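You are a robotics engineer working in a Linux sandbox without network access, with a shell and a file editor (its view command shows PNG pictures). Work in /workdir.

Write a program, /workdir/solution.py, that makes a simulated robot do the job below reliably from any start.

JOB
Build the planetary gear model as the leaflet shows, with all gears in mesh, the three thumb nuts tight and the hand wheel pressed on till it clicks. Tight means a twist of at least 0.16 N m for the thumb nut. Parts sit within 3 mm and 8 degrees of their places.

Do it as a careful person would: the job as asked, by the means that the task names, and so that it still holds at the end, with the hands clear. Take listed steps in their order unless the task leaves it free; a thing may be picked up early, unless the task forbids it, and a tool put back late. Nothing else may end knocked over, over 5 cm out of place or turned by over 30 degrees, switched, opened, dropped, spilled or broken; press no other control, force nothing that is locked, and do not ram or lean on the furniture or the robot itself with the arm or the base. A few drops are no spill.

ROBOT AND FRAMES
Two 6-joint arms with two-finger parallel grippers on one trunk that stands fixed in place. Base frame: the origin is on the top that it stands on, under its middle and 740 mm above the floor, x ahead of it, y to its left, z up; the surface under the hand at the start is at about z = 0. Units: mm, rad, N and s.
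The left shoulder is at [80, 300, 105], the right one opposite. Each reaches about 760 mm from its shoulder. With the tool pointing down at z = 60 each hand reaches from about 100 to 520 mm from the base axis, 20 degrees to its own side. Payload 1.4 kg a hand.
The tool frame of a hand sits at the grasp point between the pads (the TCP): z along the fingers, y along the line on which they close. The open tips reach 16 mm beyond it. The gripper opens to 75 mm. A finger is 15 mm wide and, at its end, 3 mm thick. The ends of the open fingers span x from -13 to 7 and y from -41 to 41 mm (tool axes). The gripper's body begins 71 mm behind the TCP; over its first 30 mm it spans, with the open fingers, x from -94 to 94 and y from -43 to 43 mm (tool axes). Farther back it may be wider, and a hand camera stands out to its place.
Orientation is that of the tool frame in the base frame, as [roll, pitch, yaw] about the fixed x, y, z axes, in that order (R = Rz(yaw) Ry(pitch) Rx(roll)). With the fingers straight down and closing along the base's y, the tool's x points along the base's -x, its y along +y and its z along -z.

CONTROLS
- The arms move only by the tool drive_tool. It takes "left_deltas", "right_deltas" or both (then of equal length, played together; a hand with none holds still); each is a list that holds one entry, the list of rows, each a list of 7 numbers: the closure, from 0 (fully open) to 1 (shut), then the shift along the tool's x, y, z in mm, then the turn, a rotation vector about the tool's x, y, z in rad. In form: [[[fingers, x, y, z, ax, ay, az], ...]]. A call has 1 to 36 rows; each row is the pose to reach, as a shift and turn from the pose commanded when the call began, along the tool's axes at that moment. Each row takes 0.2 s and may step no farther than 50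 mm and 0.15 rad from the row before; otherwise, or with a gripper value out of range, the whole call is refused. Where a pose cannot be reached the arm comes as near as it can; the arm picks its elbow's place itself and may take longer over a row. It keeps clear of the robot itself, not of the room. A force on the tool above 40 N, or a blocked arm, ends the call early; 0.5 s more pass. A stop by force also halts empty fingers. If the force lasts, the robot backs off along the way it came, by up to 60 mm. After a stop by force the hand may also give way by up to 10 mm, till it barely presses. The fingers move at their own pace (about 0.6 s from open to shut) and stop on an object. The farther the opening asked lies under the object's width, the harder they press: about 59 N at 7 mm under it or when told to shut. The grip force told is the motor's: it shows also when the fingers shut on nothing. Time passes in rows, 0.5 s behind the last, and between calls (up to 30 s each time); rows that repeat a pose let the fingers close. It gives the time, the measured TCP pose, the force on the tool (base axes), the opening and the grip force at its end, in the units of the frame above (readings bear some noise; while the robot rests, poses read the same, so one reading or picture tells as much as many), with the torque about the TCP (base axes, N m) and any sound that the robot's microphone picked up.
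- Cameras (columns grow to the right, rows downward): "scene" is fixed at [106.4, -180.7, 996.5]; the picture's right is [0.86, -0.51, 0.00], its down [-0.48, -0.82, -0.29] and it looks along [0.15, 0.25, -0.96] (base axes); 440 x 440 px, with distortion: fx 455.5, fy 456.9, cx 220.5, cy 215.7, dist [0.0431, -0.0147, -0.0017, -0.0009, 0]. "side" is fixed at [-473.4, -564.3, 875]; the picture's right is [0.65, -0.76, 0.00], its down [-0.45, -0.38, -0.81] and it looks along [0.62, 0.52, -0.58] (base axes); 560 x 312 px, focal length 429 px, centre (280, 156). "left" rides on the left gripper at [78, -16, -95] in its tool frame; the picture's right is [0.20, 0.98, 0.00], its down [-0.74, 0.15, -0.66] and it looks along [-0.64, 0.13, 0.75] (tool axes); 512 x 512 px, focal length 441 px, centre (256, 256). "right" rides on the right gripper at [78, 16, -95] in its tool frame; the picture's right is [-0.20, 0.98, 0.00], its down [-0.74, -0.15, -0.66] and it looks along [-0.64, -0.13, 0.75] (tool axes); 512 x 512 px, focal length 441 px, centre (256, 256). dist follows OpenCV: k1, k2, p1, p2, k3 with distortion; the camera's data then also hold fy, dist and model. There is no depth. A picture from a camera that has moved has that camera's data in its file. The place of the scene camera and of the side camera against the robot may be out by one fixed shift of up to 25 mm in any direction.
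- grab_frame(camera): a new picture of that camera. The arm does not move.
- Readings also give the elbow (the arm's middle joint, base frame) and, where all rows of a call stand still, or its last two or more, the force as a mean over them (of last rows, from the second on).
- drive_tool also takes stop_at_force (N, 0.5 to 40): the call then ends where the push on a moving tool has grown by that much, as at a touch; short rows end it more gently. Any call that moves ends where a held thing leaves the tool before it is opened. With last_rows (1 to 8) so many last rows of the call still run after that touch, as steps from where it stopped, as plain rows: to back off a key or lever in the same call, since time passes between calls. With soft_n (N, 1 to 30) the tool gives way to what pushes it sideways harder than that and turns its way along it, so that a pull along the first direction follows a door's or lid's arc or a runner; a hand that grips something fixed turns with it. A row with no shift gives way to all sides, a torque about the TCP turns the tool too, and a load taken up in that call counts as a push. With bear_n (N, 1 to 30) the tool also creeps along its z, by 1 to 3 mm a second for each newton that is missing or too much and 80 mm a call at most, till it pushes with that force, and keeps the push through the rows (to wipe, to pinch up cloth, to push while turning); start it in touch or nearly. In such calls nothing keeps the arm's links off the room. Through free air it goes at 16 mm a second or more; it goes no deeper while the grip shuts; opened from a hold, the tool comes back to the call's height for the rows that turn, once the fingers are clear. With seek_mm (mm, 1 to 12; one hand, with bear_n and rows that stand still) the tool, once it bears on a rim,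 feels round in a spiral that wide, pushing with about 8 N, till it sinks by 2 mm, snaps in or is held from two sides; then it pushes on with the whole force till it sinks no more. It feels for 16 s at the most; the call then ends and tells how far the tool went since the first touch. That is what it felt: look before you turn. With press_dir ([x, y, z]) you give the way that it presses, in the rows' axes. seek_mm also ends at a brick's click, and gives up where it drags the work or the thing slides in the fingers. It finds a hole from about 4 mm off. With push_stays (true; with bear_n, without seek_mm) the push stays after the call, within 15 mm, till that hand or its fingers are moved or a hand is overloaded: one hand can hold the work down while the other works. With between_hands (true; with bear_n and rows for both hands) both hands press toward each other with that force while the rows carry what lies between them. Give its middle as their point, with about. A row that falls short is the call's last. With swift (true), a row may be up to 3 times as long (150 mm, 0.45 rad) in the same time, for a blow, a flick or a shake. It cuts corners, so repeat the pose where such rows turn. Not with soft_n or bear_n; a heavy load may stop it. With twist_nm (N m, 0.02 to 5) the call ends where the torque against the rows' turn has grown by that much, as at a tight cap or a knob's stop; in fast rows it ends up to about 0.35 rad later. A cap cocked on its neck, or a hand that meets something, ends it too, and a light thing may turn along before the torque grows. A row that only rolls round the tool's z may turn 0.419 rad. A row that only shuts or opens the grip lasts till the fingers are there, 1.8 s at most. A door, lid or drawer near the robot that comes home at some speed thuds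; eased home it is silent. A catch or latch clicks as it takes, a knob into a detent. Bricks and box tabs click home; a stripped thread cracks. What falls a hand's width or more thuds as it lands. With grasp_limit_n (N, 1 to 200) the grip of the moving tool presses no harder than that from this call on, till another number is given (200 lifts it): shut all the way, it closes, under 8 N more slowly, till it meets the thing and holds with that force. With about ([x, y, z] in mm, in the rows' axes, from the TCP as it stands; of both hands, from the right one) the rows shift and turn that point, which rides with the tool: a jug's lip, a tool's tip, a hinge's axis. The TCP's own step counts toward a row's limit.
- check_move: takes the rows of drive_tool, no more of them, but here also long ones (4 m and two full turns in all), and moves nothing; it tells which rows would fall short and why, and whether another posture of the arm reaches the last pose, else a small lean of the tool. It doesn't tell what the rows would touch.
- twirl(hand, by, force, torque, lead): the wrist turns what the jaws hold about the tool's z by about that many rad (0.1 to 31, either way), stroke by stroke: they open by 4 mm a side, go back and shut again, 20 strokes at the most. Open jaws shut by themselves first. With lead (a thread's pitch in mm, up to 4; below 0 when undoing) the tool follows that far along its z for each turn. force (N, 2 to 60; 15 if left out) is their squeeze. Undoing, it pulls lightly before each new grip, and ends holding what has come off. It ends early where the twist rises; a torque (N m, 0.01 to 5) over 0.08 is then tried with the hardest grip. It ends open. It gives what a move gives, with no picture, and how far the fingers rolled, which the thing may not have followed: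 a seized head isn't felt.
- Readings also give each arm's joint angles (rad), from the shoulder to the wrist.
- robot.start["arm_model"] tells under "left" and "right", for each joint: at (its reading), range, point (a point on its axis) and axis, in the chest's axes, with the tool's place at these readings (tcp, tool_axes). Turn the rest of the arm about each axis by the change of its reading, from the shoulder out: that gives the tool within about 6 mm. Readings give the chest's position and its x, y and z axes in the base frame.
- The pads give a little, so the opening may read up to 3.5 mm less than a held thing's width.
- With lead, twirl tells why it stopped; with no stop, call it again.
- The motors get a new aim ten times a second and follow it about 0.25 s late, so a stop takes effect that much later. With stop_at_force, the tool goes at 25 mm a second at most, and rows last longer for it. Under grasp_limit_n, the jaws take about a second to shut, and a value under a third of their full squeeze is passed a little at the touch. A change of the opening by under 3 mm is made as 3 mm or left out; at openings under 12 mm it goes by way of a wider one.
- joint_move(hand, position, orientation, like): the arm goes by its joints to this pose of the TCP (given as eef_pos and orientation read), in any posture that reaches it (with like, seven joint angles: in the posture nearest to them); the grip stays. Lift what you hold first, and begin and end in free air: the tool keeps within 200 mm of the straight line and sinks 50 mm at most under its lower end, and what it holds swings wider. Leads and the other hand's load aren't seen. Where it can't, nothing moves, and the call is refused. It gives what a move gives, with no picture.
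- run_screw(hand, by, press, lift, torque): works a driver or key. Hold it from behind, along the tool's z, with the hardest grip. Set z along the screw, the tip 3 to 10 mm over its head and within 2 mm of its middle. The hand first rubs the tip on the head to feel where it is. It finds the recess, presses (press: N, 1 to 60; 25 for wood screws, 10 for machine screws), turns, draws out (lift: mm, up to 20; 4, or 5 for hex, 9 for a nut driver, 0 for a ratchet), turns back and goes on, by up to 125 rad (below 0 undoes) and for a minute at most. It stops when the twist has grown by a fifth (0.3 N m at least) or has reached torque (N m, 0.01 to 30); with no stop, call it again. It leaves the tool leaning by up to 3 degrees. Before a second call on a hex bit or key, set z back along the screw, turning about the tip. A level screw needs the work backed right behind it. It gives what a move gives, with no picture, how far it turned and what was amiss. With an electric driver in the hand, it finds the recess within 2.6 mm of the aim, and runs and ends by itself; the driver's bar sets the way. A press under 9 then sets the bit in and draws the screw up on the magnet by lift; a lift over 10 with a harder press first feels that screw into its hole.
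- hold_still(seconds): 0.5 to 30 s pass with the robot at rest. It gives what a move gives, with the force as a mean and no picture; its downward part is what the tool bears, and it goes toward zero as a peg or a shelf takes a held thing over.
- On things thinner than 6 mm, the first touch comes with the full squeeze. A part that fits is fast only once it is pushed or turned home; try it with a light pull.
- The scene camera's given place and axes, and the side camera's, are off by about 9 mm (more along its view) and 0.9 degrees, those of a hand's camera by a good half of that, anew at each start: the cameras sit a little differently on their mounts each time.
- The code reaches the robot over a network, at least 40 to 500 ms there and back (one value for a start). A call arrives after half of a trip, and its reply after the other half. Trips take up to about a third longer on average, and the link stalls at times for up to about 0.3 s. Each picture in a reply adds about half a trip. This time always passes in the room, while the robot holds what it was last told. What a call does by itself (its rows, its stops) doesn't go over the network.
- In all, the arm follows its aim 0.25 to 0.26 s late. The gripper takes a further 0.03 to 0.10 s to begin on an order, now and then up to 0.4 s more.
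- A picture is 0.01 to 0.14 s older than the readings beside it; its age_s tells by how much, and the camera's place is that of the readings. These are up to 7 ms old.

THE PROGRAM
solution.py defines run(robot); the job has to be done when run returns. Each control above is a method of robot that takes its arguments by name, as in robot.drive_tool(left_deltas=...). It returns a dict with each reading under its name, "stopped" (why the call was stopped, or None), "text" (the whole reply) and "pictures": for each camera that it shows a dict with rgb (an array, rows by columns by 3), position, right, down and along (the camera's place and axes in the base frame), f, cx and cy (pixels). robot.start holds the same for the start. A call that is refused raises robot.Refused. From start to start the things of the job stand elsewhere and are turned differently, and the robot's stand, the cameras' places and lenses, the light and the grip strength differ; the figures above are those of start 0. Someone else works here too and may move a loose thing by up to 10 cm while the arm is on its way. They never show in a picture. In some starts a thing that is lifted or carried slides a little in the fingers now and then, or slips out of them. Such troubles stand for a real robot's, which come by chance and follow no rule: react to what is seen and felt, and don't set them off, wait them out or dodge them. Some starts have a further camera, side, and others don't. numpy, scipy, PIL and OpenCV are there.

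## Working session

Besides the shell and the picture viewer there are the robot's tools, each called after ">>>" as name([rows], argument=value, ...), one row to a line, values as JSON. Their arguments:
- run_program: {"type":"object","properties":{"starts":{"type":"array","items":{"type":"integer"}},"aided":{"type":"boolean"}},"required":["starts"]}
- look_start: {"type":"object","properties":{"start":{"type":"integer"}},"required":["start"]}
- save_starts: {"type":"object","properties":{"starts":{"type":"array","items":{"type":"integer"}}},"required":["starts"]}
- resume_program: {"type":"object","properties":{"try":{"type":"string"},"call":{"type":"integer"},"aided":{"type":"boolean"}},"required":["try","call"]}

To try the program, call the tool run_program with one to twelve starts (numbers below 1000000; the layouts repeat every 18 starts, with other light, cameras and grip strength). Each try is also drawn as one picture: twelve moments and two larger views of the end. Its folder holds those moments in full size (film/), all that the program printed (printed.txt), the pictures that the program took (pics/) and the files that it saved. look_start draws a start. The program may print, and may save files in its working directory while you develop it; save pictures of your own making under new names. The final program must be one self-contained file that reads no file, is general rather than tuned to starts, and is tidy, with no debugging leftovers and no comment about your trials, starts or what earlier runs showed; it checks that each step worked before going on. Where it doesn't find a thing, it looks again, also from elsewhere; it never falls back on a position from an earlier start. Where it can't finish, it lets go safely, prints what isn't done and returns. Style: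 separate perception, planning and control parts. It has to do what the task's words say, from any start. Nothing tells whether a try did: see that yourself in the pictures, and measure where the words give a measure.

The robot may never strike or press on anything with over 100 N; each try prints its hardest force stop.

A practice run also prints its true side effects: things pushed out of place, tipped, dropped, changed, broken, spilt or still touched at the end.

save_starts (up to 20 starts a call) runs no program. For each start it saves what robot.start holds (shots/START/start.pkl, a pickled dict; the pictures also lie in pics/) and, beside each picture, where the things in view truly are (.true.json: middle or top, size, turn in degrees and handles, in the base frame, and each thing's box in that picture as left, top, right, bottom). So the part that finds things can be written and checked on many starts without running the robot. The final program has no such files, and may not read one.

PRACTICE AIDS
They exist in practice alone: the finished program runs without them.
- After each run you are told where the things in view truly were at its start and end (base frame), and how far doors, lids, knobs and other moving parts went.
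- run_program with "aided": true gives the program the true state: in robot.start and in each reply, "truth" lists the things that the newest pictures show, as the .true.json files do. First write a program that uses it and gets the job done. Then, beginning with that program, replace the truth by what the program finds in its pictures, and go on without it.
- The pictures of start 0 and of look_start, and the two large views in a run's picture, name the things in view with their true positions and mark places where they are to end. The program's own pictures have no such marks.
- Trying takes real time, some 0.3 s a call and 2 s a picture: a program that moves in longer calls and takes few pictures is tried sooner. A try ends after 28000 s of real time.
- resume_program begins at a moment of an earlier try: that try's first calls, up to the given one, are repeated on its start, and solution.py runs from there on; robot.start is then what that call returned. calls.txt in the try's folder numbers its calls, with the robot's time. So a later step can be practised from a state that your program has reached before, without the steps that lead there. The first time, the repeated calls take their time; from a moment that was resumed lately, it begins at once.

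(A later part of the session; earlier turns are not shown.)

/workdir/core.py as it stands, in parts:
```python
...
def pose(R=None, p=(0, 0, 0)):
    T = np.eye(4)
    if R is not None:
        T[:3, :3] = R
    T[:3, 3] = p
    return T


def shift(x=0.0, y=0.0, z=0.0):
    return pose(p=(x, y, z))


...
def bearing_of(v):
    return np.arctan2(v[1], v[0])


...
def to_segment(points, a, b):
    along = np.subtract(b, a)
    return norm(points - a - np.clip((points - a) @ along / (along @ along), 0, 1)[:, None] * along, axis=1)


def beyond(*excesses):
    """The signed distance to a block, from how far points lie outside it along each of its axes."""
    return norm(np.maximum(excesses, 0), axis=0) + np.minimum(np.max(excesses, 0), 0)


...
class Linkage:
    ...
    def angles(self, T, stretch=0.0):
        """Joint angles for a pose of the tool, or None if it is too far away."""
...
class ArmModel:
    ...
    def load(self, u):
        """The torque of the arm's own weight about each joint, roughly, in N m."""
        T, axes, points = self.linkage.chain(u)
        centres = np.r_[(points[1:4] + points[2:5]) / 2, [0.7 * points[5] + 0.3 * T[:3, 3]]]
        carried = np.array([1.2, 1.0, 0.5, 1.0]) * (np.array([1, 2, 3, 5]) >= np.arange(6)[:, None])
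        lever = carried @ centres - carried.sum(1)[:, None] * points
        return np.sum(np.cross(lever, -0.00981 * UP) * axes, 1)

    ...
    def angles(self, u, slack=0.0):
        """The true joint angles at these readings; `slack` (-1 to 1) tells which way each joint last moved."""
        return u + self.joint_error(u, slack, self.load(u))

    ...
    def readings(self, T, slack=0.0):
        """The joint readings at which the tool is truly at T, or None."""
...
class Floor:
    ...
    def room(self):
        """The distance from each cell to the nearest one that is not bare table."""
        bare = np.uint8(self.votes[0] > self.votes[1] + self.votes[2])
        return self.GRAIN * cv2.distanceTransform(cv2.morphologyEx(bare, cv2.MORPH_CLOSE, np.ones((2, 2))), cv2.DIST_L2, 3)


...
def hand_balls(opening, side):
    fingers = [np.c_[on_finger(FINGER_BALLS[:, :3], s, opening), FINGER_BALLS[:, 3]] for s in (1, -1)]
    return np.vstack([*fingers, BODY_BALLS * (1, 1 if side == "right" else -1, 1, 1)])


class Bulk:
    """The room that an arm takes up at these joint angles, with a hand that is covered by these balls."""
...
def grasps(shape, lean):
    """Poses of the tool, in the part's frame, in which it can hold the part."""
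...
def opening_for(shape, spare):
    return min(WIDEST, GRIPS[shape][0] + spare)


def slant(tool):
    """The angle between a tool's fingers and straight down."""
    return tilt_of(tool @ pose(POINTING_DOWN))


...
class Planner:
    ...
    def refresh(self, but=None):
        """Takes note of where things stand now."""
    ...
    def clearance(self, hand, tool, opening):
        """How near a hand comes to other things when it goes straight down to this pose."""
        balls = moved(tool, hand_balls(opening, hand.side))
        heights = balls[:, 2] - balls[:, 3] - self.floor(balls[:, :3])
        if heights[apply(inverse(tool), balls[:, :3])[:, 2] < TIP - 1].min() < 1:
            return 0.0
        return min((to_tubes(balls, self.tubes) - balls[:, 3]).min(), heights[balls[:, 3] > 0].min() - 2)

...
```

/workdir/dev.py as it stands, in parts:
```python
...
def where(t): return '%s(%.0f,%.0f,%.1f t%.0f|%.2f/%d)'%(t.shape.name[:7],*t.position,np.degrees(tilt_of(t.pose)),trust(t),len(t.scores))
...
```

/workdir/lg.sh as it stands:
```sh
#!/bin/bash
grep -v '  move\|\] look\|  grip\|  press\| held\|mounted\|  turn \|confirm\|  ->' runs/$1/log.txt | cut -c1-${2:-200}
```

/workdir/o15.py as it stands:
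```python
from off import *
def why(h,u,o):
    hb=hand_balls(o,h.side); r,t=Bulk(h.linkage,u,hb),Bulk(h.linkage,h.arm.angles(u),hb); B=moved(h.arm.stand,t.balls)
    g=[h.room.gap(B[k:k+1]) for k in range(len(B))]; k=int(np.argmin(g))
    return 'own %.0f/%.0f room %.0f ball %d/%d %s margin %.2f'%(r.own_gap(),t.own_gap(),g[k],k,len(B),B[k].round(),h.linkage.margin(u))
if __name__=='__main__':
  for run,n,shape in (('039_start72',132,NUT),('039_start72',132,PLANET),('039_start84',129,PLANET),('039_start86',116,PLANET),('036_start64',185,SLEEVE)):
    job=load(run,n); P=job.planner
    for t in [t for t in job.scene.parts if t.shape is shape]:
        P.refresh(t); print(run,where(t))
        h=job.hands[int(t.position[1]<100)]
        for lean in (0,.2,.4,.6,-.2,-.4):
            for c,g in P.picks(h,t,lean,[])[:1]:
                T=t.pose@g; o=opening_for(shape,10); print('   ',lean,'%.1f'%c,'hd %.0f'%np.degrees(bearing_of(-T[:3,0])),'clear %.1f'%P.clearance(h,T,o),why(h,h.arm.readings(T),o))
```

>>> run_program(starts=[92,95,100,101,102,103,104,105,106,107])

```text
start 92: the program ran to its end; ended at 1407 s after 868 calls; force stops 0; side effects: none; picture: runs/043_start92/film.png
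truly, at the start (base frame, mm): slate gear base middle [333.0, 55.0, 38.0], turned -89.0 degrees; gear spacer middle [280.0, -105.0, 10.0], turned -90.0 degrees; gear spacer middle [280.0, -165.0, 10.0], turned -90.0 degrees; gear spacer middle [280.0, -225.0, 10.0], turned -90.0 degrees; gear spacer middle [194.0, -216.0, 4.0], turned 109.0 degrees; planet bearing middle [338.0, -105.0, 18.0], turned -90.0 degrees; planet gear middle [292.0, 393.0, 12.0], turned -90.0 degrees; pillar sleeve middle [347.0, -371.0, 9.0], turned 65.0 degrees; planet bearing middle [338.0, -165.0, 18.0], turned -90.0 degrees; planet gear middle [292.0, 321.0, 12.0], turned -90.0 degrees; pillar sleeve middle [396.0, -165.0, 15.0], turned -90.0 degrees; planet bearing middle [338.0, -225.0, 18.0], turned -90.0 degrees; planet gear middle [361.0, 232.0, 12.0], turned 88.0 degrees; pillar sleeve middle [396.0, -225.0, 15.0], turned -90.0 degrees; sun gear middle [163.0, 220.0, 23.0], turned -45.0 degrees; ring gear middle [423.0, 374.0, 16.0], turned 125.0 degrees
truly, at the end (base frame, mm): slate gear base middle [333.0, 55.0, 38.0], turned -89.0 degrees; gear spacer middle [332.0, 55.0, 29.0], turned -45.0 degrees; gear spacer middle [368.0, 55.0, 29.0], turned -150.0 degrees; gear spacer middle [314.0, 86.0, 29.0], turned -151.0 degrees; gear spacer middle [315.0, 23.0, 29.0], turned 125.0 degrees; planet bearing middle [314.0, 86.0, 36.0], turned 149.0 degrees; planet gear middle [315.0, 24.0, 39.0], turned -163.0 degrees; pillar sleeve middle [368.0, 56.0, 49.0], turned 35.0 degrees; planet bearing middle [315.0, 24.0, 36.0], turned -106.0 degrees; planet gear middle [368.0, 56.0, 39.0], turned -103.0 degrees; pillar sleeve middle [314.0, 86.0, 49.0], turned 165.0 degrees; planet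 bearing middle [369.0, 56.0, 36.0], turned -151.0 degrees; planet gear middle [314.0, 86.0, 39.0], turned 17.0 degrees; pillar sleeve middle [315.0, 23.0, 49.0], turned -136.0 degrees; sun gear middle [333.0, 55.0, 56.0], turned 150.0 degrees; ring gear middle [333.0, 55.0, 35.0], turned 71.0 degrees
left: 0 [] troubles 1 t=1407 cpu=125 real=4840 mem=329

start 95: the program ran to its end; ended at 1946 s after 1121 calls; force stops 0; side effects: none; picture: runs/043_start95/film.png
truly, at the start (base frame, mm): slate gear base middle [324.0, 37.0, 38.0], turned -90.0 degrees; gear spacer middle [280.0, -105.0, 10.0], turned -90.0 degrees; gear spacer middle [280.0, -165.0, 10.0], turned -90.0 degrees; gear spacer middle [280.0, -225.0, 10.0], turned -90.0 degrees; gear spacer middle [280.0, -285.0, 10.0], turned -90.0 degrees; planet bearing middle [338.0, -105.0, 18.0], turned -90.0 degrees; planet gear middle [292.0, 393.0, 12.0], turned -90.0 degrees; pillar sleeve middle [396.0, -105.0, 15.0], turned -90.0 degrees; planet bearing middle [338.0, -165.0, 18.0], turned -90.0 degrees; planet gear middle [292.0, 321.0, 12.0], turned -90.0 degrees; pillar sleeve middle [396.0, -165.0, 15.0], turned -90.0 degrees; planet bearing middle [338.0, -225.0, 18.0], turned -90.0 degrees; planet gear middle [292.0, 249.0, 12.0], turned -90.0 degrees; pillar sleeve middle [396.0, -225.0, 15.0], turned -90.0 degrees; sun gear middle [151.0, 302.0, 23.0], turned 6.0 degrees; ring gear middle [420.0, 343.0, 16.0], turned -90.0 degrees
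truly, at the end (base frame, mm): slate gear base middle [324.0, 38.0, 38.0], turned -90.0 degrees; gear spacer middle [305.0, 6.0, 29.0], turned -150.0 degrees; gear spacer middle [324.0, 37.0, 29.0], turned -45.0 degrees; gear spacer middle [360.0, 38.0, 29.0], turned -31.0 degrees; planet gear middle [306.0, 6.0, 39.0], turned 46.0 degrees; pillar sleeve middle [306.0, 6.0, 49.0], turned -37.0 degrees; planet bearing middle [306.0, 69.0, 36.0], turned -46.0 degrees; planet gear middle [306.0, 68.0, 39.0], turned -136.0 degrees; pillar sleeve middle [360.0, 38.0, 49.0], turned -73.0 degrees; planet bearing middle [306.0, 6.0, 36.0], turned 15.0 degrees; planet gear middle [360.0, 38.0, 39.0], turned -108.0 degrees; pillar sleeve middle [305.0, 69.0, 49.0], turned -46.0 degrees; sun gear middle [323.0, 37.0, 56.0], turned 32.0 degrees; ring gear middle [324.0, 37.0, 35.0], turned -150.0 degrees; gear bridge middle [333.0, 38.0, 61.0], turned -90.0 degrees; thumb nut middle [360.0, 38.0, 72.0], turned -165.0 degrees
left: 0 [] troubles 4 t=1946 cpu=172 real=5438 mem=324

start 100: the program ran to its end; ended at 1781 s after 979 calls; force stops 0; side effects: none; picture: runs/043_start100/film.png
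truly, at the start (base frame, mm): slate gear base middle [313.0, 142.0, 38.0], turned -83.0 degrees; gear spacer middle [280.0, -5.0, 10.0], turned -90.0 degrees; gear spacer middle [280.0, -65.0, 10.0], turned -90.0 degrees; gear spacer middle [280.0, -125.0, 10.0], turned -90.0 degrees; gear spacer middle [280.0, -287.0, 4.0], turned -14.0 degrees; planet bearing middle [338.0, -5.0, 18.0], turned -90.0 degrees; planet gear middle [292.0, 493.0, 12.0], turned -90.0 degrees; pillar sleeve middle [509.0, -226.0, 9.0], turned 129.0 degrees; planet bearing middle [338.0, -65.0, 18.0], turned -90.0 degrees; planet gear middle [292.0, 421.0, 12.0], turned -90.0 degrees; pillar sleeve middle [396.0, -65.0, 15.0], turned -90.0 degrees; planet bearing middle [338.0, -125.0, 18.0], turned -90.0 degrees; planet gear middle [377.0, 329.0, 12.0], turned -102.0 degrees; pillar sleeve middle [396.0, -125.0, 15.0], turned -90.0 degrees; sun gear middle [224.0, 407.0, 26.0], turned -46.0 degrees; ring gear middle [420.0, 443.0, 16.0], turned -90.0 degrees
truly, at the end (base frame, mm): slate gear base middle [313.0, 143.0, 38.0], turned -83.0 degrees; gear spacer middle [313.0, 143.0, 29.0], turned -6.0 degrees; gear spacer middle [348.0, 147.0, 29.0], turned -7.0 degrees; gear spacer middle [291.0, 171.0, 29.0], turned -38.0 degrees; gear spacer middle [299.0, 110.0, 29.0], turned 49.0 degrees; planet bearing middle [348.0, 147.0, 36.0], turned -22.0 degrees; planet gear middle [291.0, 171.0, 39.0], turned -99.0 degrees; pillar sleeve middle [299.0, 110.0, 49.0], turned 167.0 degrees; planet bearing middle [291.0, 171.0, 36.0], turned -38.0 degrees; planet gear middle [348.0, 147.0, 39.0], turned -101.0 degrees; pillar sleeve middle [349.0, 147.0, 49.0], turned -68.0 degrees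; planet bearing middle [299.0, 110.0, 36.0], turned -53.0 degrees; planet gear middle [299.0, 109.0, 39.0], turned 141.0 degrees; pillar sleeve middle [291.0, 171.0, 49.0], turned -23.0 degrees; sun gear middle [313.0, 143.0, 56.0], turned -172.0 degrees; ring gear middle [313.0, 142.0, 35.0], turned -134.0 degrees
left: 0 [] troubles 2 t=1781 cpu=127 real=5433 mem=322

start 101: the program ran to its end; ended at 966 s after 563 calls; force stops 1, the hardest at 57 N; side effects: none; picture: runs/043_start101/film.png
truly, at the start (base frame, mm): slate gear base middle [314.0, 50.0, 38.0], turned -92.0 degrees; gear spacer middle [280.0, -105.0, 10.0], turned -90.0 degrees; gear spacer middle [280.0, -165.0, 10.0], turned -90.0 degrees; gear spacer middle [280.0, -225.0, 10.0], turned -90.0 degrees; gear spacer middle [209.0, -375.0, 4.0], turned -174.0 degrees; planet bearing middle [338.0, -105.0, 18.0], turned -90.0 degrees; planet gear middle [307.0, 394.0, 12.0], turned -90.0 degrees; pillar sleeve middle [396.0, -105.0, 15.0], turned -90.0 degrees; planet bearing middle [338.0, -165.0, 18.0], turned -90.0 degrees; planet gear middle [306.0, 322.0, 12.0], turned -90.0 degrees; pillar sleeve middle [396.0, -165.0, 15.0], turned -90.0 degrees; planet bearing middle [338.0, -225.0, 18.0], turned -90.0 degrees; planet gear middle [306.0, 250.0, 12.0], turned -90.0 degrees; pillar sleeve middle [396.0, -225.0, 15.0], turned -90.0 degrees; sun gear middle [196.0, 288.0, 23.0], turned -54.0 degrees; ring gear middle [434.0, 344.0, 16.0], turned -90.0 degrees
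truly, at the end (base frame, mm): slate gear base middle [314.0, 50.0, 38.0], turned -92.0 degrees; gear spacer middle [314.0, 50.0, 29.0], turned 60.0 degrees; gear spacer middle [351.0, 49.0, 29.0], turned -60.0 degrees; gear spacer middle [298.0, 82.0, 29.0], turned -44.0 degrees; gear spacer middle [296.0, 19.0, 29.0], turned -57.0 degrees; planet bearing middle [351.0, 49.0, 36.0], turned -90.0 degrees; planet gear middle [307.0, 395.0, 12.0], turned -90.0 degrees; pillar sleeve middle [396.0, -105.0, 15.0], turned -90.0 degrees; planet bearing middle [296.0, 19.0, 36.0], turned -60.0 degrees; planet gear middle [307.0, 323.0, 12.0], turned -90.0 degrees; pillar sleeve middle [396.0, -165.0, 15.0], turned -90.0 degrees; planet bearing middle [298.0, 82.0, 36.0], turned -29.0 degrees; planet gear middle [306.0, 251.0, 12.0], turned -90.0 degrees; pillar sleeve middle [396.0, -225.0, 15.0], turned -90.0 degrees; sun gear middle [235.0, 368.0, 14.0], turned 31.0 degrees; ring gear middle [435.0, 344.0, 16.0], turned -90.0 degrees
left: 13 ['sun gear'] troubles 9 t=966 cpu=140 real=1246 mem=283

start 102: the program ran to its end; ended at 1931 s after 1064 calls; force stops 0; side effects: none; picture: runs/043_start102/film.png
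truly, at the start (base frame, mm): slate gear base middle [286.0, 198.0, 38.0], turned -97.0 degrees; gear spacer middle [428.0, -185.0, 8.0], turned 100.0 degrees; gear spacer middle [230.0, -15.0, 10.0], turned -90.0 degrees; gear spacer middle [230.0, -75.0, 10.0], turned -90.0 degrees; gear spacer middle [48.0, -154.0, 4.0], turned 31.0 degrees; planet bearing middle [288.0, 45.0, 18.0], turned -90.0 degrees; planet gear middle [262.0, 572.0, 12.0], turned 4.0 degrees; planet bearing middle [288.0, -15.0, 18.0], turned -90.0 degrees; planet gear middle [242.0, 471.0, 12.0], turned -90.0 degrees; pillar sleeve middle [346.0, -15.0, 15.0], turned -90.0 degrees; planet bearing middle [288.0, -75.0, 18.0], turned -90.0 degrees; planet gear middle [242.0, 399.0, 12.0], turned -90.0 degrees; pillar sleeve middle [346.0, -75.0, 15.0], turned -90.0 degrees; sun gear middle [159.0, 388.0, 23.0], turned -138.0 degrees; ring gear middle [427.0, 499.0, 16.0], turned -86.0 degrees; gear bridge middle [375.0, 357.0, 23.0], turned -90.0 degrees
truly, at the end (base frame, mm): slate gear base middle [286.0, 199.0, 38.0], turned -97.0 degrees; planet bearing middle [321.0, 194.0, 36.0], turned -22.0 degrees; planet gear middle [262.0, 572.0, 12.0], turned 4.0 degrees; planet bearing middle [271.0, 232.0, 36.0], turned 8.0 degrees; planet gear middle [271.0, 232.0, 39.0], turned -173.0 degrees; pillar sleeve middle [346.0, -15.0, 15.0], turned -90.0 degrees; planet bearing middle [264.0, 170.0, 36.0], turned 54.0 degrees; planet gear middle [321.0, 194.0, 39.0], turned -172.0 degrees; pillar sleeve middle [346.0, -75.0, 15.0], turned -90.0 degrees; sun gear middle [285.0, 199.0, 56.0], turned 114.0 degrees; ring gear middle [427.0, 499.0, 16.0], turned -86.0 degrees; gear bridge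 middle [375.0, 357.0, 23.0], turned -90.0 degrees; thumb nut middle [406.0, 45.0, 13.0], turned -90.0 degrees; thumb nut middle [406.0, -15.0, 13.0], turned -90.0 degrees; thumb nut middle [406.0, -75.0, 13.0], turned -90.0 degrees; hand wheel middle [370.0, -137.0, 25.0], turned -90.0 degrees
left: 10 ['planet gear on post 3'] troubles 9 t=1931 cpu=214 real=2297 mem=317

start 103: the program ran to its end; ended at 1770 s after 1023 calls; force stops 0; side effects: none; picture: runs/043_start103/film.png
truly, at the start (base frame, mm): slate gear base middle [317.0, 53.0, 38.0], turned -91.0 degrees; gear spacer middle [280.0, -105.0, 10.0], turned -90.0 degrees; gear spacer middle [280.0, -165.0, 10.0], turned -90.0 degrees; gear spacer middle [280.0, -225.0, 10.0], turned -90.0 degrees; gear spacer middle [189.0, -355.0, 4.0], turned -5.0 degrees; planet bearing middle [338.0, -105.0, 18.0], turned -90.0 degrees; planet gear middle [292.0, 393.0, 12.0], turned -90.0 degrees; pillar sleeve middle [396.0, -105.0, 15.0], turned -90.0 degrees; planet bearing middle [338.0, -165.0, 18.0], turned -90.0 degrees; planet gear middle [292.0, 321.0, 12.0], turned -90.0 degrees; pillar sleeve middle [396.0, -165.0, 15.0], turned -90.0 degrees; planet bearing middle [338.0, -225.0, 18.0], turned -90.0 degrees; planet gear middle [292.0, 249.0, 12.0], turned -90.0 degrees; pillar sleeve middle [396.0, -225.0, 15.0], turned -90.0 degrees; sun gear middle [292.0, 177.0, 29.0], turned -90.0 degrees; ring gear middle [497.0, 365.0, 16.0], turned -141.0 degrees
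truly, at the end (base frame, mm): slate gear base middle [317.0, 54.0, 38.0], turned -91.0 degrees; gear spacer middle [300.0, 85.0, 29.0], turned 73.0 degrees; planet gear middle [299.0, 23.0, 39.0], turned 133.0 degrees; pillar sleeve middle [299.0, 23.0, 49.0], turned -47.0 degrees; planet gear middle [300.0, 85.0, 39.0], turned -107.0 degrees; pillar sleeve middle [353.0, 53.0, 49.0], turned 148.0 degrees; planet gear middle [353.0, 53.0, 39.0], turned -17.0 degrees; pillar sleeve middle [300.0, 85.0, 49.0], turned -47.0 degrees; sun gear middle [317.0, 54.0, 56.0], turned -91.0 degrees; ring gear middle [317.0, 53.0, 35.0], turned 178.0 degrees; gear bridge middle [312.0, 46.0, 61.0], turned 149.0 degrees; thumb nut middle [300.0, 85.0, 72.0], turned -32.0 degrees; thumb nut middle [353.0, 53.0, 72.0], turned -148.0 degrees; thumb nut middle [298.0, 23.0, 72.0], turned -131.0 degrees; hand wheel middle [317.0, 54.0, 88.0], turned -16.0 degrees; gear board middle [370.0, 285.0, 13.0], turned -90.0 degrees
left: 0 [] troubles 4 t=1770 cpu=143 real=5194 mem=287

start 104: the program ran to its end; ended at 1426 s after 865 calls; force stops 0; side effects: none; picture: runs/043_start104/film.png
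truly, at the start (base frame, mm): slate gear base middle [312.0, -53.0, 38.0], turned -91.0 degrees; gear spacer middle [277.0, -212.0, 10.0], turned -87.0 degrees; gear spacer middle [280.0, -272.0, 10.0], turned -87.0 degrees; gear spacer middle [284.0, -332.0, 10.0], turned -87.0 degrees; gear spacer middle [287.0, -392.0, 10.0], turned -87.0 degrees; planet bearing middle [335.0, -209.0, 18.0], turned -87.0 degrees; planet gear middle [296.0, 324.0, 11.0], turned -118.0 degrees; pillar sleeve middle [393.0, -206.0, 15.0], turned -87.0 degrees; planet bearing middle [338.0, -269.0, 18.0], turned -87.0 degrees; planet gear middle [292.0, 221.0, 12.0], turned -90.0 degrees; pillar sleeve middle [396.0, -265.0, 15.0], turned -87.0 degrees; planet bearing middle [342.0, -329.0, 18.0], turned -87.0 degrees; planet gear middle [347.0, 130.0, 12.0], turned -153.0 degrees; pillar sleeve middle [400.0, -325.0, 15.0], turned -87.0 degrees; sun gear middle [127.0, 160.0, 23.0], turned -74.0 degrees; ring gear middle [420.0, 243.0, 16.0], turned -90.0 degrees
truly, at the end (base frame, mm): slate gear base middle [312.0, -53.0, 38.0], turned -92.0 degrees; gear spacer middle [348.0, -54.0, 29.0], turned 17.0 degrees; gear spacer middle [293.0, -83.0, 29.0], turned -29.0 degrees; gear spacer middle [295.0, -21.0, 29.0], turned 62.0 degrees; gear spacer middle [312.0, -53.0, 29.0], turned -44.0 degrees; planet bearing middle [293.0, -83.0, 36.0], turned -59.0 degrees; planet gear middle [293.0, -84.0, 39.0], turned 15.0 degrees; pillar sleeve middle [348.0, -54.0, 49.0], turned -29.0 degrees; planet bearing middle [348.0, -54.0, 36.0], turned 16.0 degrees; planet gear middle [295.0, -21.0, 39.0], turned -134.0 degrees; pillar sleeve middle [295.0, -21.0, 49.0], turned 16.0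 degrees; planet bearing middle [295.0, -21.0, 36.0], turned -73.0 degrees; planet gear middle [348.0, -54.0, 39.0], turned -134.0 degrees; pillar sleeve middle [293.0, -83.0, 49.0], turned -89.0 degrees; sun gear middle [312.0, -53.0, 56.0], turned -124.0 degrees; ring gear middle [312.0, -53.0, 35.0], turned -131.0 degrees
left: 0 [] troubles 0 t=1426 cpu=111 real=3905 mem=336

start 105: the program ran to its end; ended at 1678 s after 1271 calls; force stops 0; side effects: none; picture: runs/043_start105/film.png
truly, at the start (base frame, mm): slate gear base middle [267.0, 207.0, 38.0], turned -91.0 degrees; gear spacer middle [225.0, 69.0, 10.0], turned -91.0 degrees; gear spacer middle [223.0, 9.0, 10.0], turned -91.0 degrees; gear spacer middle [222.0, -51.0, 10.0], turned -91.0 degrees; gear spacer middle [108.0, -130.0, 4.0], turned -174.0 degrees; planet bearing middle [283.0, 68.0, 18.0], turned -91.0 degrees; planet gear middle [242.0, 543.0, 12.0], turned -90.0 degrees; pillar sleeve middle [341.0, 66.0, 15.0], turned -91.0 degrees; planet bearing middle [281.0, 8.0, 18.0], turned -91.0 degrees; planet gear middle [242.0, 471.0, 12.0], turned -90.0 degrees; pillar sleeve middle [339.0, 6.0, 15.0], turned -91.0 degrees; planet bearing middle [280.0, -52.0, 18.0], turned -91.0 degrees; planet gear middle [242.0, 399.0, 12.0], turned -90.0 degrees; pillar sleeve middle [338.0, -54.0, 15.0], turned -91.0 degrees; sun gear middle [59.0, 427.0, 23.0], turned 105.0 degrees; ring gear middle [370.0, 493.0, 16.0], turned -90.0 degrees
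truly, at the end (base frame, mm): slate gear base middle [267.0, 207.0, 38.0], turned -91.0 degrees; gear spacer middle [267.0, 207.0, 29.0], turned -17.0 degrees; gear spacer middle [303.0, 206.0, 29.0], turned -31.0 degrees; gear spacer middle [250.0, 238.0, 29.0], turned 13.0 degrees; planet bearing middle [303.0, 206.0, 36.0], turned -62.0 degrees; planet gear middle [242.0, 543.0, 12.0], turned -90.0 degrees; pillar sleeve middle [341.0, 66.0, 15.0], turned -91.0 degrees; planet bearing middle [250.0, 238.0, 36.0], turned 14.0 degrees; planet gear middle [242.0, 471.0, 12.0], turned -90.0 degrees; pillar sleeve middle [339.0, 6.0, 15.0], turned -91.0 degrees; planet bearing middle [249.0, 176.0, 36.0], turned 44.0 degrees; planet gear middle [242.0, 399.0, 12.0], turned -90.0 degrees; pillar sleeve middle [338.0, -54.0, 15.0], turned -91.0 degrees; sun gear middle [59.0, 427.0, 23.0], turned 105.0 degrees; ring gear middle [370.0, 493.0, 16.0], turned -90.0 degrees; gear bridge middle [375.0, 357.0, 23.0], turned -90.0 degrees
left: 13 ['sun gear'] troubles 9 t=1678 cpu=274 real=2087 mem=262

start 106: the program ran to its end; ended at 2065 s after 1106 calls; force stops 0; side effects: none; picture: runs/043_start106/film.png
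truly, at the start (base frame, mm): slate gear base middle [320.0, -55.0, 38.0], turned -90.0 degrees; gear spacer middle [280.0, -205.0, 10.0], turned -90.0 degrees; gear spacer middle [280.0, -265.0, 10.0], turned -90.0 degrees; gear spacer middle [280.0, -325.0, 10.0], turned -90.0 degrees; gear spacer middle [181.0, -492.0, 4.0], turned 82.0 degrees; planet bearing middle [338.0, -205.0, 18.0], turned -90.0 degrees; planet gear middle [292.0, 293.0, 12.0], turned -90.0 degrees; pillar sleeve middle [396.0, -205.0, 15.0], turned -90.0 degrees; planet bearing middle [338.0, -265.0, 18.0], turned -90.0 degrees; planet gear middle [292.0, 221.0, 12.0], turned -90.0 degrees; pillar sleeve middle [396.0, -265.0, 15.0], turned -90.0 degrees; planet bearing middle [338.0, -325.0, 18.0], turned -90.0 degrees; planet gear middle [357.0, 234.0, 12.0], turned 114.0 degrees; pillar sleeve middle [396.0, -325.0, 15.0], turned -90.0 degrees; sun gear middle [103.0, 167.0, 23.0], turned 19.0 degrees; ring gear middle [476.0, 241.0, 16.0], turned -88.0 degrees
truly, at the end (base frame, mm): slate gear base middle [320.0, -55.0, 38.0], turned -90.0 degrees; gear spacer middle [356.0, -55.0, 29.0], turned -15.0 degrees; gear spacer middle [302.0, -86.0, 29.0], turned -16.0 degrees; gear spacer middle [302.0, -24.0, 29.0], turned -16.0 degrees; planet bearing middle [302.0, -86.0, 36.0], turned -61.0 degrees; planet gear middle [302.0, -87.0, 39.0], turned 46.0 degrees; pillar sleeve middle [302.0, -24.0, 49.0], turned -136.0 degrees; planet bearing middle [356.0, -55.0, 36.0], turned -15.0 degrees; planet gear middle [356.0, -56.0, 39.0], turned -107.0 degrees; pillar sleeve middle [356.0, -56.0, 49.0], turned -1.0 degrees; planet bearing middle [302.0, -24.0, 36.0], turned -61.0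 degrees; planet gear middle [302.0, -24.0, 39.0], turned 74.0 degrees; pillar sleeve middle [302.0, -86.0, 49.0], turned -75.0 degrees; sun gear middle [320.0, -55.0, 56.0], turned -89.0 degrees; ring gear middle [321.0, -56.0, 35.0], turned -130.0 degrees; gear bridge middle [329.0, -55.0, 61.0], turned -89.0 degrees
left: 0 [] troubles 1 t=2065 cpu=175 real=4802 mem=266

start 107: the program ran to its end; ended at 1408 s after 820 calls; force stops 0; side effects: none; picture: runs/043_start107/film.png
truly, at the start (base frame, mm): slate gear base middle [320.0, -53.0, 38.0], turned -96.0 degrees; gear spacer middle [301.0, -440.0, 4.0], turned 67.0 degrees; gear spacer middle [280.0, -265.0, 10.0], turned -90.0 degrees; gear spacer middle [280.0, -325.0, 10.0], turned -90.0 degrees; gear spacer middle [192.0, -424.0, 4.0], turned -60.0 degrees; planet bearing middle [338.0, -205.0, 18.0], turned -90.0 degrees; planet gear middle [292.0, 293.0, 12.0], turned -90.0 degrees; pillar sleeve middle [396.0, -205.0, 15.0], turned -90.0 degrees; planet bearing middle [338.0, -265.0, 18.0], turned -90.0 degrees; planet gear middle [292.0, 221.0, 12.0], turned -90.0 degrees; pillar sleeve middle [396.0, -265.0, 15.0], turned -90.0 degrees; planet bearing middle [338.0, -325.0, 18.0], turned -90.0 degrees; planet gear middle [363.0, 142.0, 12.0], turned -95.0 degrees; pillar sleeve middle [396.0, -325.0, 15.0], turned -90.0 degrees; sun gear middle [63.0, 91.0, 23.0], turned 7.0 degrees; ring gear middle [420.0, 243.0, 16.0], turned -90.0 degrees
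truly, at the end (base frame, mm): slate gear base middle [320.0, -53.0, 38.0], turned -96.0 degrees; gear spacer middle [320.0, -53.0, 29.0], turned -84.0 degrees; gear spacer middle [355.0, -57.0, 29.0], turned 39.0 degrees; planet bearing middle [305.0, -20.0, 36.0], turned -67.0 degrees; planet gear middle [298.0, -82.0, 39.0], turned 41.0 degrees; pillar sleeve middle [305.0, -20.0, 49.0], turned -143.0 degrees; planet bearing middle [356.0, -57.0, 36.0], turned -7.0 degrees; planet gear middle [305.0, -20.0, 39.0], turned -108.0 degrees; planet bearing middle [298.0, -82.0, 36.0], turned -67.0 degrees; planet gear middle [355.0, -57.0, 39.0], turned -80.0 degrees; pillar sleeve middle [298.0, -82.0, 49.0], turned -82.0 degrees; sun gear middle [320.0, -53.0, 56.0], turned -129.0 degrees; ring gear middle [320.0, -54.0, 35.0], turned -155.0 degrees; gear bridge middle [329.0, -54.0, 61.0], turned -96.0 degrees; thumb nut middle [355.0, -57.0, 72.0], turned -172.0 degrees; thumb nut middle [305.0, -20.0, 72.0], turned -49.0 degrees
left: 0 [] troubles 0 t=1408 cpu=111 real=4306 mem=365
```

```bash
cd /workdir; for s in 101 102 105; do echo "=== $s"; ./lg.sh 043_start$s 230 | grep -v ONPIN | sed -n '/===== sun gear/,$p' | head -42; done
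```

```text
=== 101
[310] ===== sun gear  t=523 cpu=88 real=828 mem=283
[310] take left sun gea(182,292,-0.0 t0|0.53/4) cost 2.1  tilt 0.00
[322] TROUBLE ('the sun gear has slipped from the fingers', array([194.25, 288.98, 132.37])) <- build advance bring mount travel follow note
sun gear: the sun gear has slipped from the fingers
[322] ##### recover sun gear [194.25 288.98 132.37] t=542 cpu=88 real=844 mem=283
[326] search (array([194.25, 288.98, 132.37]),) ['sun gear']
[334] ##### recovered bridge(418,219,19.8 t0|4.91/18) bridge(515,60,15.6 t50|0.38/8) hand wh(424,-276,6.0 t0|3.78/12) planet (292,330,6.2 t0|2.66/9) planet (294,258,6.0 t0|2.13/8) planet (290,401,6.2 t0|2.99/10) ring ge(419,355,5.
[334] ===== sun gear  t=560 cpu=92 real=863 mem=283
[334] take left sun gea(211,359,25.0 t116|0.34/4) cost 37.9 RELAY [186.   216.93  18.7 ] tilt 0.40
[344] TROUBLE ('the fingers have not closed on the sun gear', array([211.07, 357.21,  25.86])) <- build advance bring take close_on
sun gear: the fingers have not closed on the sun gear
[344] ##### recover sun gear [211.07 357.21  25.86] t=577 cpu=93 real=877 mem=283
[349] search (array([211.07, 357.21,  25.86]),) ['sun gear']
[357] ##### recovered bridge(418,219,19.8 t0|5.04/19) bridge(515,60,15.5 t50|0.38/8) hand wh(424,-276,6.0 t0|3.78/12) planet (292,330,6.2 t0|3.76/13) planet (294,258,6.1 t0|2.89/11) planet (290,401,6.2 t0|4.19/14) ring ge(419,355,
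[357] ===== sun gear  t=596 cpu=98 real=897 mem=283
[357] take left sun gea(212,345,25.3 t116|0.36/4) cost 35.0 RELAY [191.95 216.19  17.91] tilt 0.10
[365] TROUBLE ('the fingers do not get down round the sun gear', array([212.53, 345.22,  23.23])) <- build advance bring take close_on
sun gear: the fingers do not get down round the sun gear
[365] ##### recover sun gear [212.53 345.22  23.23] t=614 cpu=99 real=911 mem=283
[370] search (array([212.53, 345.22,  23.23]),) ['sun gear']
[378] ##### recovered bridge(418,219,19.8 t0|5.17/20) bridge(515,60,15.6 t50|0.38/8) hand wh(424,-276,6.0 t0|3.78/12) planet (292,330,6.3 t0|5.17/18) planet (294,258,6.1 t0|3.98/15) planet (290,401,6.1 t0|5.63/19) ring ge(419,355,
[378] ===== sun gear  t=636 cpu=104 real=935 mem=283
[378] take left sun gea(224,341,24.6 t116|0.40/4) cost 27.1 RELAY [173.02 200.72  15.  ] tilt 0.25
[386] TROUBLE ('the fingers do not get down round the sun gear', array([224.62, 340.41,  28.  ])) <- build advance bring take close_on
sun gear: the fingers do not get down round the sun gear
[386] ##### recover sun gear [224.62 340.41  28.  ] t=651 cpu=105 real=947 mem=283
[391] search (array([224.62, 340.41,  28.  ]),) ['sun gear']
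[399] ##### recovered bridge(419,219,19.8 t0|5.29/21) bridge(515,60,15.6 t50|0.38/8) hand wh(424,-276,6.0 t0|3.78/12) planet (292,330,6.3 t0|6.55/23) planet (294,258,6.1 t0|5.10/19) planet (290,401,6.2 t0|6.81/24) ring ge(420,355,
[399] ===== sun gear  t=671 cpu=110 real=970 mem=283
[399] take left sun gea(225,344,24.4 t116|0.34/4) cost 29.5 RELAY [178.62 200.4   16.6 ] tilt 0.25
[409] TROUBLE ('the fingers have not closed on the sun gear', array([225.1 , 345.44,  26.36])) <- build advance bring take close_on
sun gear: the fingers have not closed on the sun gear
[409] ##### recover sun gear [225.1  345.44  26.36] t=690 cpu=111 real=986 mem=283
[411] TROUBLE ('the left hand cannot rise from a pose',) <- build recover spread aloft
sun gear: the left hand cannot rise from a pose
[411] ##### recover sun gear None t=693 cpu=111 real=987 mem=283
[421] search (None,) ['sun gear']
[469] ##### recovered bridge(418,219,19.8 t0|5.87/24) bridge(515,60,15.6 t50|0.26/9) hand wh(424,-276,6.0 t0|3.78/12) planet (291,330,6.3 t0|8.33/29) planet (293,258,6.2 t0|6.23/23) planet (290,401,6.2 t0|8.80/32) ring ge(419,355,
[469] ===== sun gear  t=796 cpu=123 real=1084 mem=283
[469] take left sun gea(230,338,24.5 t117|0.34/4) cost 35.5 RELAY [173.94 204.17  17.94] tilt 0.25
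[477] !! drive_tool stopped in row 8 (left hand): the force on the tool passed its limit at 57 N (the readings are from after the stop); the commanded pose is now the measured one []
[477] TEXT drive_tool ['stops so far: 1, the hardest at 57 N'] ['stopped', 'text', 'time', "left joints allow a turn about the tool's z of", 'stops so far', 'stopped in row 8 (left hand)', 'pictures']
=== 102
[375] ===== sun gear  t=732 cpu=92 real=1109 mem=240
[375] take left sun gea(151,389,0.1 t0|0.33/5) cost 1.8  tilt 0.00
[396] ===== sun gear placed z 7.55 t=773 cpu=94 real=1160 mem=240
[396] ===== planet gear on post 1  t=773 cpu=94 real=1160 mem=240
[396] take left planet (233,399,6.1 t0|1.02/11) cost 1.3  tilt 0.00
[434] ===== planet gear on post 1 placed z 8.22 t=837 cpu=97 real=1251 mem=317
[434] ===== planet gear on post 2  t=837 cpu=97 real=1251 mem=317
[434] take left planet (234,471,6.1 t0|3.07/13) cost 1.4  tilt 0.00
[462] ===== planet gear on post 2 placed z 7.88 t=886 cpu=99 real=1323 mem=317
[462] ===== planet gear on post 3  t=886 cpu=99 real=1323 mem=317
[462] TROUBLE ('no planet gear is within reach', array([254.02, 569.92,   5.77])) <- build advance bring choose
planet gear on post 3: no planet gear is within reach
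[462] ##### recover planet gear on post 3 [254.02 569.92   5.77] t=886 cpu=99 real=1323 mem=317
[466] search (array([254.02, 569.92,   5.77]),) ['planet gear']
[486] ##### recovered bridge(357,356,20.0 t0|3.14/13) hand wh(359,-138,6.0 t0|2.62/9) planet (254,570,5.8 t16|1.21/8) ring ge(419,498,5.7 t0|1.52/7) sleeve(335,-16,6.0 t0|2.83/15) sleeve(335,-76,6.2 t0|2.65/12) sleeve(241,-188,0.1
[486] ===== planet gear on post 3  t=936 cpu=105 real=1368 mem=317
[486] TROUBLE ('no planet gear is within reach', array([253.88, 570.01,   5.8 ])) <- build advance bring choose
planet gear on post 3: no planet gear is within reach
[486] ##### recover planet gear on post 3 [253.88 570.01   5.8 ] t=936 cpu=106 real=1369 mem=317
[488] search (array([253.88, 570.01,   5.8 ]),) ['planet gear']
[551] search (array([253.88, 570.01,   5.8 ]), (0.8, -0.8)) ['planet gear']
[658] ##### recovered bridge(357,356,19.9 t0|5.11/22) hand wh(359,-138,5.8 t0|5.18/17) planet (254,570,6.0 t16|3.94/25) ring ge(419,498,5.7 t0|4.05/18) sleeve(335,-16,6.1 t0|4.41/25) sleeve(335,-76,6.2 t0|4.64/21) sleeve(241,-187,
[658] ===== planet gear on post 3  t=1223 cpu=135 real=1644 mem=317
[658] TROUBLE ('no planet gear is within reach', array([253.73, 569.9 ,   5.99])) <- build advance bring choose
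planet gear on post 3: no planet gear is within reach
[658] ##### recover planet gear on post 3 [253.73 569.9    5.99] t=1223 cpu=136 real=1644 mem=317
[660] search (array([253.73, 569.9 ,   5.99]),) ['planet gear']
[736] search (array([253.73, 569.9 ,   5.99]), (0.8, -0.8)) ['planet gear']
[831] ##### recovered bridge(357,356,19.9 t0|6.95/30) hand wh(359,-138,5.7 t0|7.62/25) planet (254,570,5.6 t16|4.19/29) ring ge(419,498,5.8 t0|6.53/29) sleeve(335,-16,6.1 t0|6.03/35) sleeve(335,-76,6.2 t0|6.60/30) sleeve(241,-187,
[831] ===== planet gear on post 3  t=1509 cpu=166 real=1924 mem=317
[831] TROUBLE ('no planet gear is within reach', array([253.99, 569.92,   5.63])) <- build advance bring choose
planet gear on post 3: no planet gear is within reach
[831] ##### recover planet gear on post 3 [253.99 569.92   5.63] t=1509 cpu=166 real=1925 mem=317
[833] search (array([253.99, 569.92,   5.63]),) ['planet gear']
[903] ##### recovered bridge(356,356,19.9 t0|7.43/32) hand wh(360,-137,5.7 t0|8.53/28) planet (252,569,6.0 t16|1.91/13) planet (220,829,28.1 t73|0.21/2) ring ge(417,498,5.8 t0|7.23/32) sleeve(336,-16,6.1 t0|6.80/40) sleeve(336,-76
[903] ===== planet gear on post 3  t=1633 cpu=179 real=2038 mem=317
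[903] TROUBLE ('no planet gear is within reach', array([219.54, 828.85,  28.09])) <- build advance bring choose
planet gear on post 3: no planet gear is within reach
[903] ##### recover planet gear on post 3 [219.54 828.85  28.09] t=1633 cpu=179 real=2039 mem=317
[905] search (array([219.54, 828.85,  28.09]),) ['planet gear']
[917] ##### recovered bridge(357,356,19.9 t0|7.43/32) hand wh(358,-138,5.7 t0|8.53/28) planet (254,570,6.1 t16|2.04/14) planet (222,847,-0.9 t73|0.69/5) ring ge(419,498,5.8 t0|7.23/32) sleeve(335,-16,6.1 t0|6.80/40) sleeve(335,-76
[917] ===== planet gear on post 3  t=1661 cpu=183 real=2063 mem=317
=== 105
[283] ===== sun gear  t=428 cpu=80 real=763 mem=262
[283] TROUBLE ('no sun gear is within reach', array([ 70.23, 429.34,  -0.13])) <- build advance bring choose
sun gear: no sun gear is within reach
[283] ##### recover sun gear [ 70.23 429.34  -0.13] t=428 cpu=82 real=765 mem=262
[286] search (array([ 70.23, 429.34,  -0.13]),) ['sun gear']
[296] ##### recovered bridge(378,361,19.9 t0|2.73/12) hand wh(378,-111,5.7 t0|2.56/9) planet (252,546,6.0 t0|2.08/8) planet (253,402,6.2 t0|1.31/9) planet (253,474,6.1 t0|1.31/6) ring ge(380,497,5.8 t0|1.63/7) sleeve(355,11,6.1 t0
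[296] ===== sun gear  t=451 cpu=87 real=789 mem=262
[296] TROUBLE ('no sun gear is within reach', array([ 70.1 , 429.26,  -0.  ])) <- build advance bring choose
sun gear: no sun gear is within reach
[296] ##### recover sun gear [ 70.1  429.26  -0.  ] t=451 cpu=89 real=790 mem=262
[298] search (array([ 70.1 , 429.26,  -0.  ]),) ['sun gear']
[345] search (array([ 70.1 , 429.26,  -0.  ]), (0.8, -0.8)) ['sun gear']
[432] ##### recovered bridge(378,361,19.7 t0|4.40/19) hand wh(378,-111,5.7 t0|3.72/15) planet (252,546,6.0 t0|4.22/17) planet (254,402,6.2 t0|3.24/17) planet (253,474,6.1 t0|2.92/12) ring ge(381,498,5.7 t0|3.96/17) sleeve(355,11,6
[432] ===== sun gear  t=620 cpu=114 real=964 mem=262
[432] TROUBLE ('no sun gear is within reach', array([ 70.28, 429.59,   0.15])) <- build advance bring choose
sun gear: no sun gear is within reach
[432] ##### recover sun gear [ 70.28 429.59   0.15] t=620 cpu=116 real=966 mem=262
[434] search (array([ 70.28, 429.59,   0.15]),) ['sun gear']
[486] search (array([ 70.28, 429.59,   0.15]), (0.8, -0.8)) ['sun gear']
[573] ##### recovered bridge(378,361,19.6 t0|6.08/26) hand wh(378,-111,5.7 t0|4.89/21) planet (252,546,6.0 t0|6.33/26) planet (253,402,6.1 t0|5.07/25) planet (253,474,6.0 t0|4.55/18) ring ge(381,498,5.7 t0|6.06/26) sleeve(355,10,6
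[573] ===== sun gear  t=801 cpu=142 real=1148 mem=262
[573] TROUBLE ('no sun gear is within reach', array([ 70.16, 429.86,   0.17])) <- build advance bring choose
sun gear: no sun gear is within reach
[573] ##### recover sun gear [ 70.16 429.86   0.17] t=801 cpu=143 real=1149 mem=262
[575] search (array([ 70.16, 429.86,   0.17]),) ['sun gear']
[629] search (array([ 70.16, 429.86,   0.17]), (0.8, -0.8)) ['sun gear']
[716] ##### recovered bridge(378,362,19.6 t0|7.74/33) hand wh(378,-111,5.7 t0|6.59/30) planet (252,546,5.9 t0|8.48/35) planet (253,402,6.1 t0|6.76/32) planet (253,474,6.0 t0|6.15/24) ring ge(381,498,5.6 t0|8.13/35) sleeve(355,10,6
[716] ===== sun gear  t=981 cpu=170 real=1349 mem=262
[716] TROUBLE ('no sun gear is within reach', array([ 70.08, 429.81,   0.18])) <- build advance bring choose
sun gear: no sun gear is within reach
[716] ##### recover sun gear [ 70.08 429.81   0.18] t=981 cpu=172 real=1351 mem=262
[718] search (array([ 70.08, 429.81,   0.18]),) ['sun gear']
[772] search (array([ 70.08, 429.81,   0.18]), (0.8, -0.8)) ['sun gear']
[859] ##### recovered bridge(378,362,19.5 t0|9.40/40) hand wh(378,-111,5.7 t0|8.23/39) planet (252,546,5.9 t0|10.61/44) planet (254,402,6.1 t0|8.43/39) planet (253,474,6.0 t0|7.75/30) ring ge(381,498,5.6 t0|10.46/45) sleeve(355,10
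[859] ===== sun gear  t=1163 cpu=199 real=1546 mem=262
[859] TROUBLE ('no sun gear is within reach', array([ 70.1 , 429.86,   0.14])) <- build advance bring choose
sun gear: no sun gear is within reach
[859] ##### recover sun gear [ 70.1  429.86   0.14] t=1163 cpu=201 real=1548 mem=262
[861] search (array([ 70.1 , 429.86,   0.14]),) ['sun gear']
[909] search (array([ 70.1 , 429.86,   0.14]), (0.8, -0.8)) ['sun gear']
[996] ##### recovered bridge(378,362,19.5 t0|11.07/47) hand wh(378,-111,5.7 t0|9.41/45) planet (252,547,5.8 t0|12.73/53) planet (254,403,6.1 t0|10.07/46) planet (253,474,6.0 t0|9.34/36) ring ge(381,498,5.6 t0|12.80/55) sleeve(355,
[996] ===== sun gear  t=1336 cpu=226 real=1734 mem=262
```

```bash
cd /workdir && for s in 92 95 100 103 104 106 107; do echo "=== $s"; grep -h "TROUBLE\|leant\|hardest\|!! drive_tool stopped.*\(blocked\|force\)\|COMB" runs/043_start$s/log.txt | cut -c1-220; done; grep -h "leant" runs/043_*/log.txt | cut -c1-200
```

```text
=== 92
[298] TROUBLE ('the sun gear is not where it was seen', array([164.62, 219.97,  -0.03])) <- build advance bring take
=== 95
[338] TROUBLE ('the planet gear has slipped from the fingers', array([301.43, 314.81,  62.09])) <- build advance bring take clear_off rise move follow note
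[359] TROUBLE ('the planet gear has slipped from the fingers', array([330.18, 130.45, 113.57])) <- build advance bring mount travel follow note
[514] TROUBLE ('the sleeve has slipped from the fingers', array([367.54, -62.16, 116.71])) <- build advance bring mount travel follow note
[538] TROUBLE ('the sleeve is not where it was seen', array([ 380.99, -108.49,   12.04])) <- build advance bring take
=== 100
[188] TROUBLE ('the spacer is not where it was seen', array([ 288.56, -287.32,    0.25])) <- build advance bring take
[572] TROUBLE ('the bridge is not where it was seen', array([419.44, 308.66,  20.  ])) <- build advance bring take
=== 103
[415] TROUBLE ('the planet gear has slipped from the fingers', array([341.53, 178.53, 112.58])) <- build advance bring mount travel follow note
[564] TROUBLE ('the bridge has slipped from the fingers', array([379.04, 144.15, 107.51])) <- build advance bring mount travel follow note
[570] TROUBLE ('no bridge is within reach', array([  90.58, -540.01,   32.47])) <- build advance bring choose
[982] TROUBLE ('the hand wheel has slipped from the fingers', array([ 395.31, -110.07,  120.53])) <- build advance bring mount travel follow note
=== 104
=== 106
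[359] TROUBLE ('no sun gear is to be seen',) <- build advance bring choose
=== 107
```

```bash
cd /workdir && cat > o18.py <<'EOF'
from o15 import *
def own(b):
    points, ground = b.end[:, :3], b.foot * (1, 1, 0)
    gaps = np.array([beyond(*(np.abs(points - ground) - (36, 113, 64)).T), to_segment(points, ground, ground + 60 * UP) - 47,
                norm(points - (b.foot + b.shoulder) / 2, axis=1) - 58, to_segment(points, b.shoulder, b.elbow) - 36])-b.end[:,3]
    i,k=np.unravel_index(gaps.argmin(),gaps.shape); return '%s/%d %.0f'%(['box','col','sh','up'][i],k,gaps.min())
def table(run,n,shape,side,leans=(0,.2,.4,.6,-.2,-.4,-.6),top=3):
    job=load(run,n); P=job.planner; h=job.hands[side]
    for t in [t for t in job.scene.parts if t.shape is shape]:
        P.refresh(t); print(run,where(t),'stand',tw(h.arm.stand),'offs',h.arm.offset.round(3),'bench',job.scene.room.bench[:3,3].round(),job.scene.room.doubt)
        o=opening_for(shape,10)
        for lean in leans:
            rows=[]
            for g in grasps(shape,lean):
                T=t.pose@g; us=[h.arm.readings(shift(z=z)@T) for z in (0,45)]; m=min(map(h.linkage.margin,us))
                if m>-.05:
                    hb=hand_balls(o,h.side); gap=min(h.gap(u,o) for u in us)
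                    rows.append((min(gap/100,m),'  lean %.1f hd %4.0f slant %.2f m %.2f gap %.0f clear %.0f'%(lean,np.degrees(bearing_of(-T[:3,0])),slant(T),m,gap,P.clearance(h,T,o)),own(Bulk(h.linkage,us[0],hb)),own(Bulk(h.linkage,h.arm.angles(us[0]),hb)),why(h,us[0],o),us[0].round(2)))
            for r in sorted(rows,key=lambda r:-r[0])[:top]: print(*r[1:])
    return job
if __name__=='__main__':
    job=table('043_start105',283,SUN,0,top=2); print(job.hands[0].linkage.low.round(2),job.hands[0].linkage.high.round(2))
    table('043_start102',462,PLANET,0,(0,.2,.4,-.2,-.3,-.4,-.5,-.6),2)
EOF
python3 o18.py
```

```text
[-3.02 -3.11 -0.21 -2.87 -1.54 -2.06] [2.58 0.49 2.81 0.21 1.54 2.06]
```

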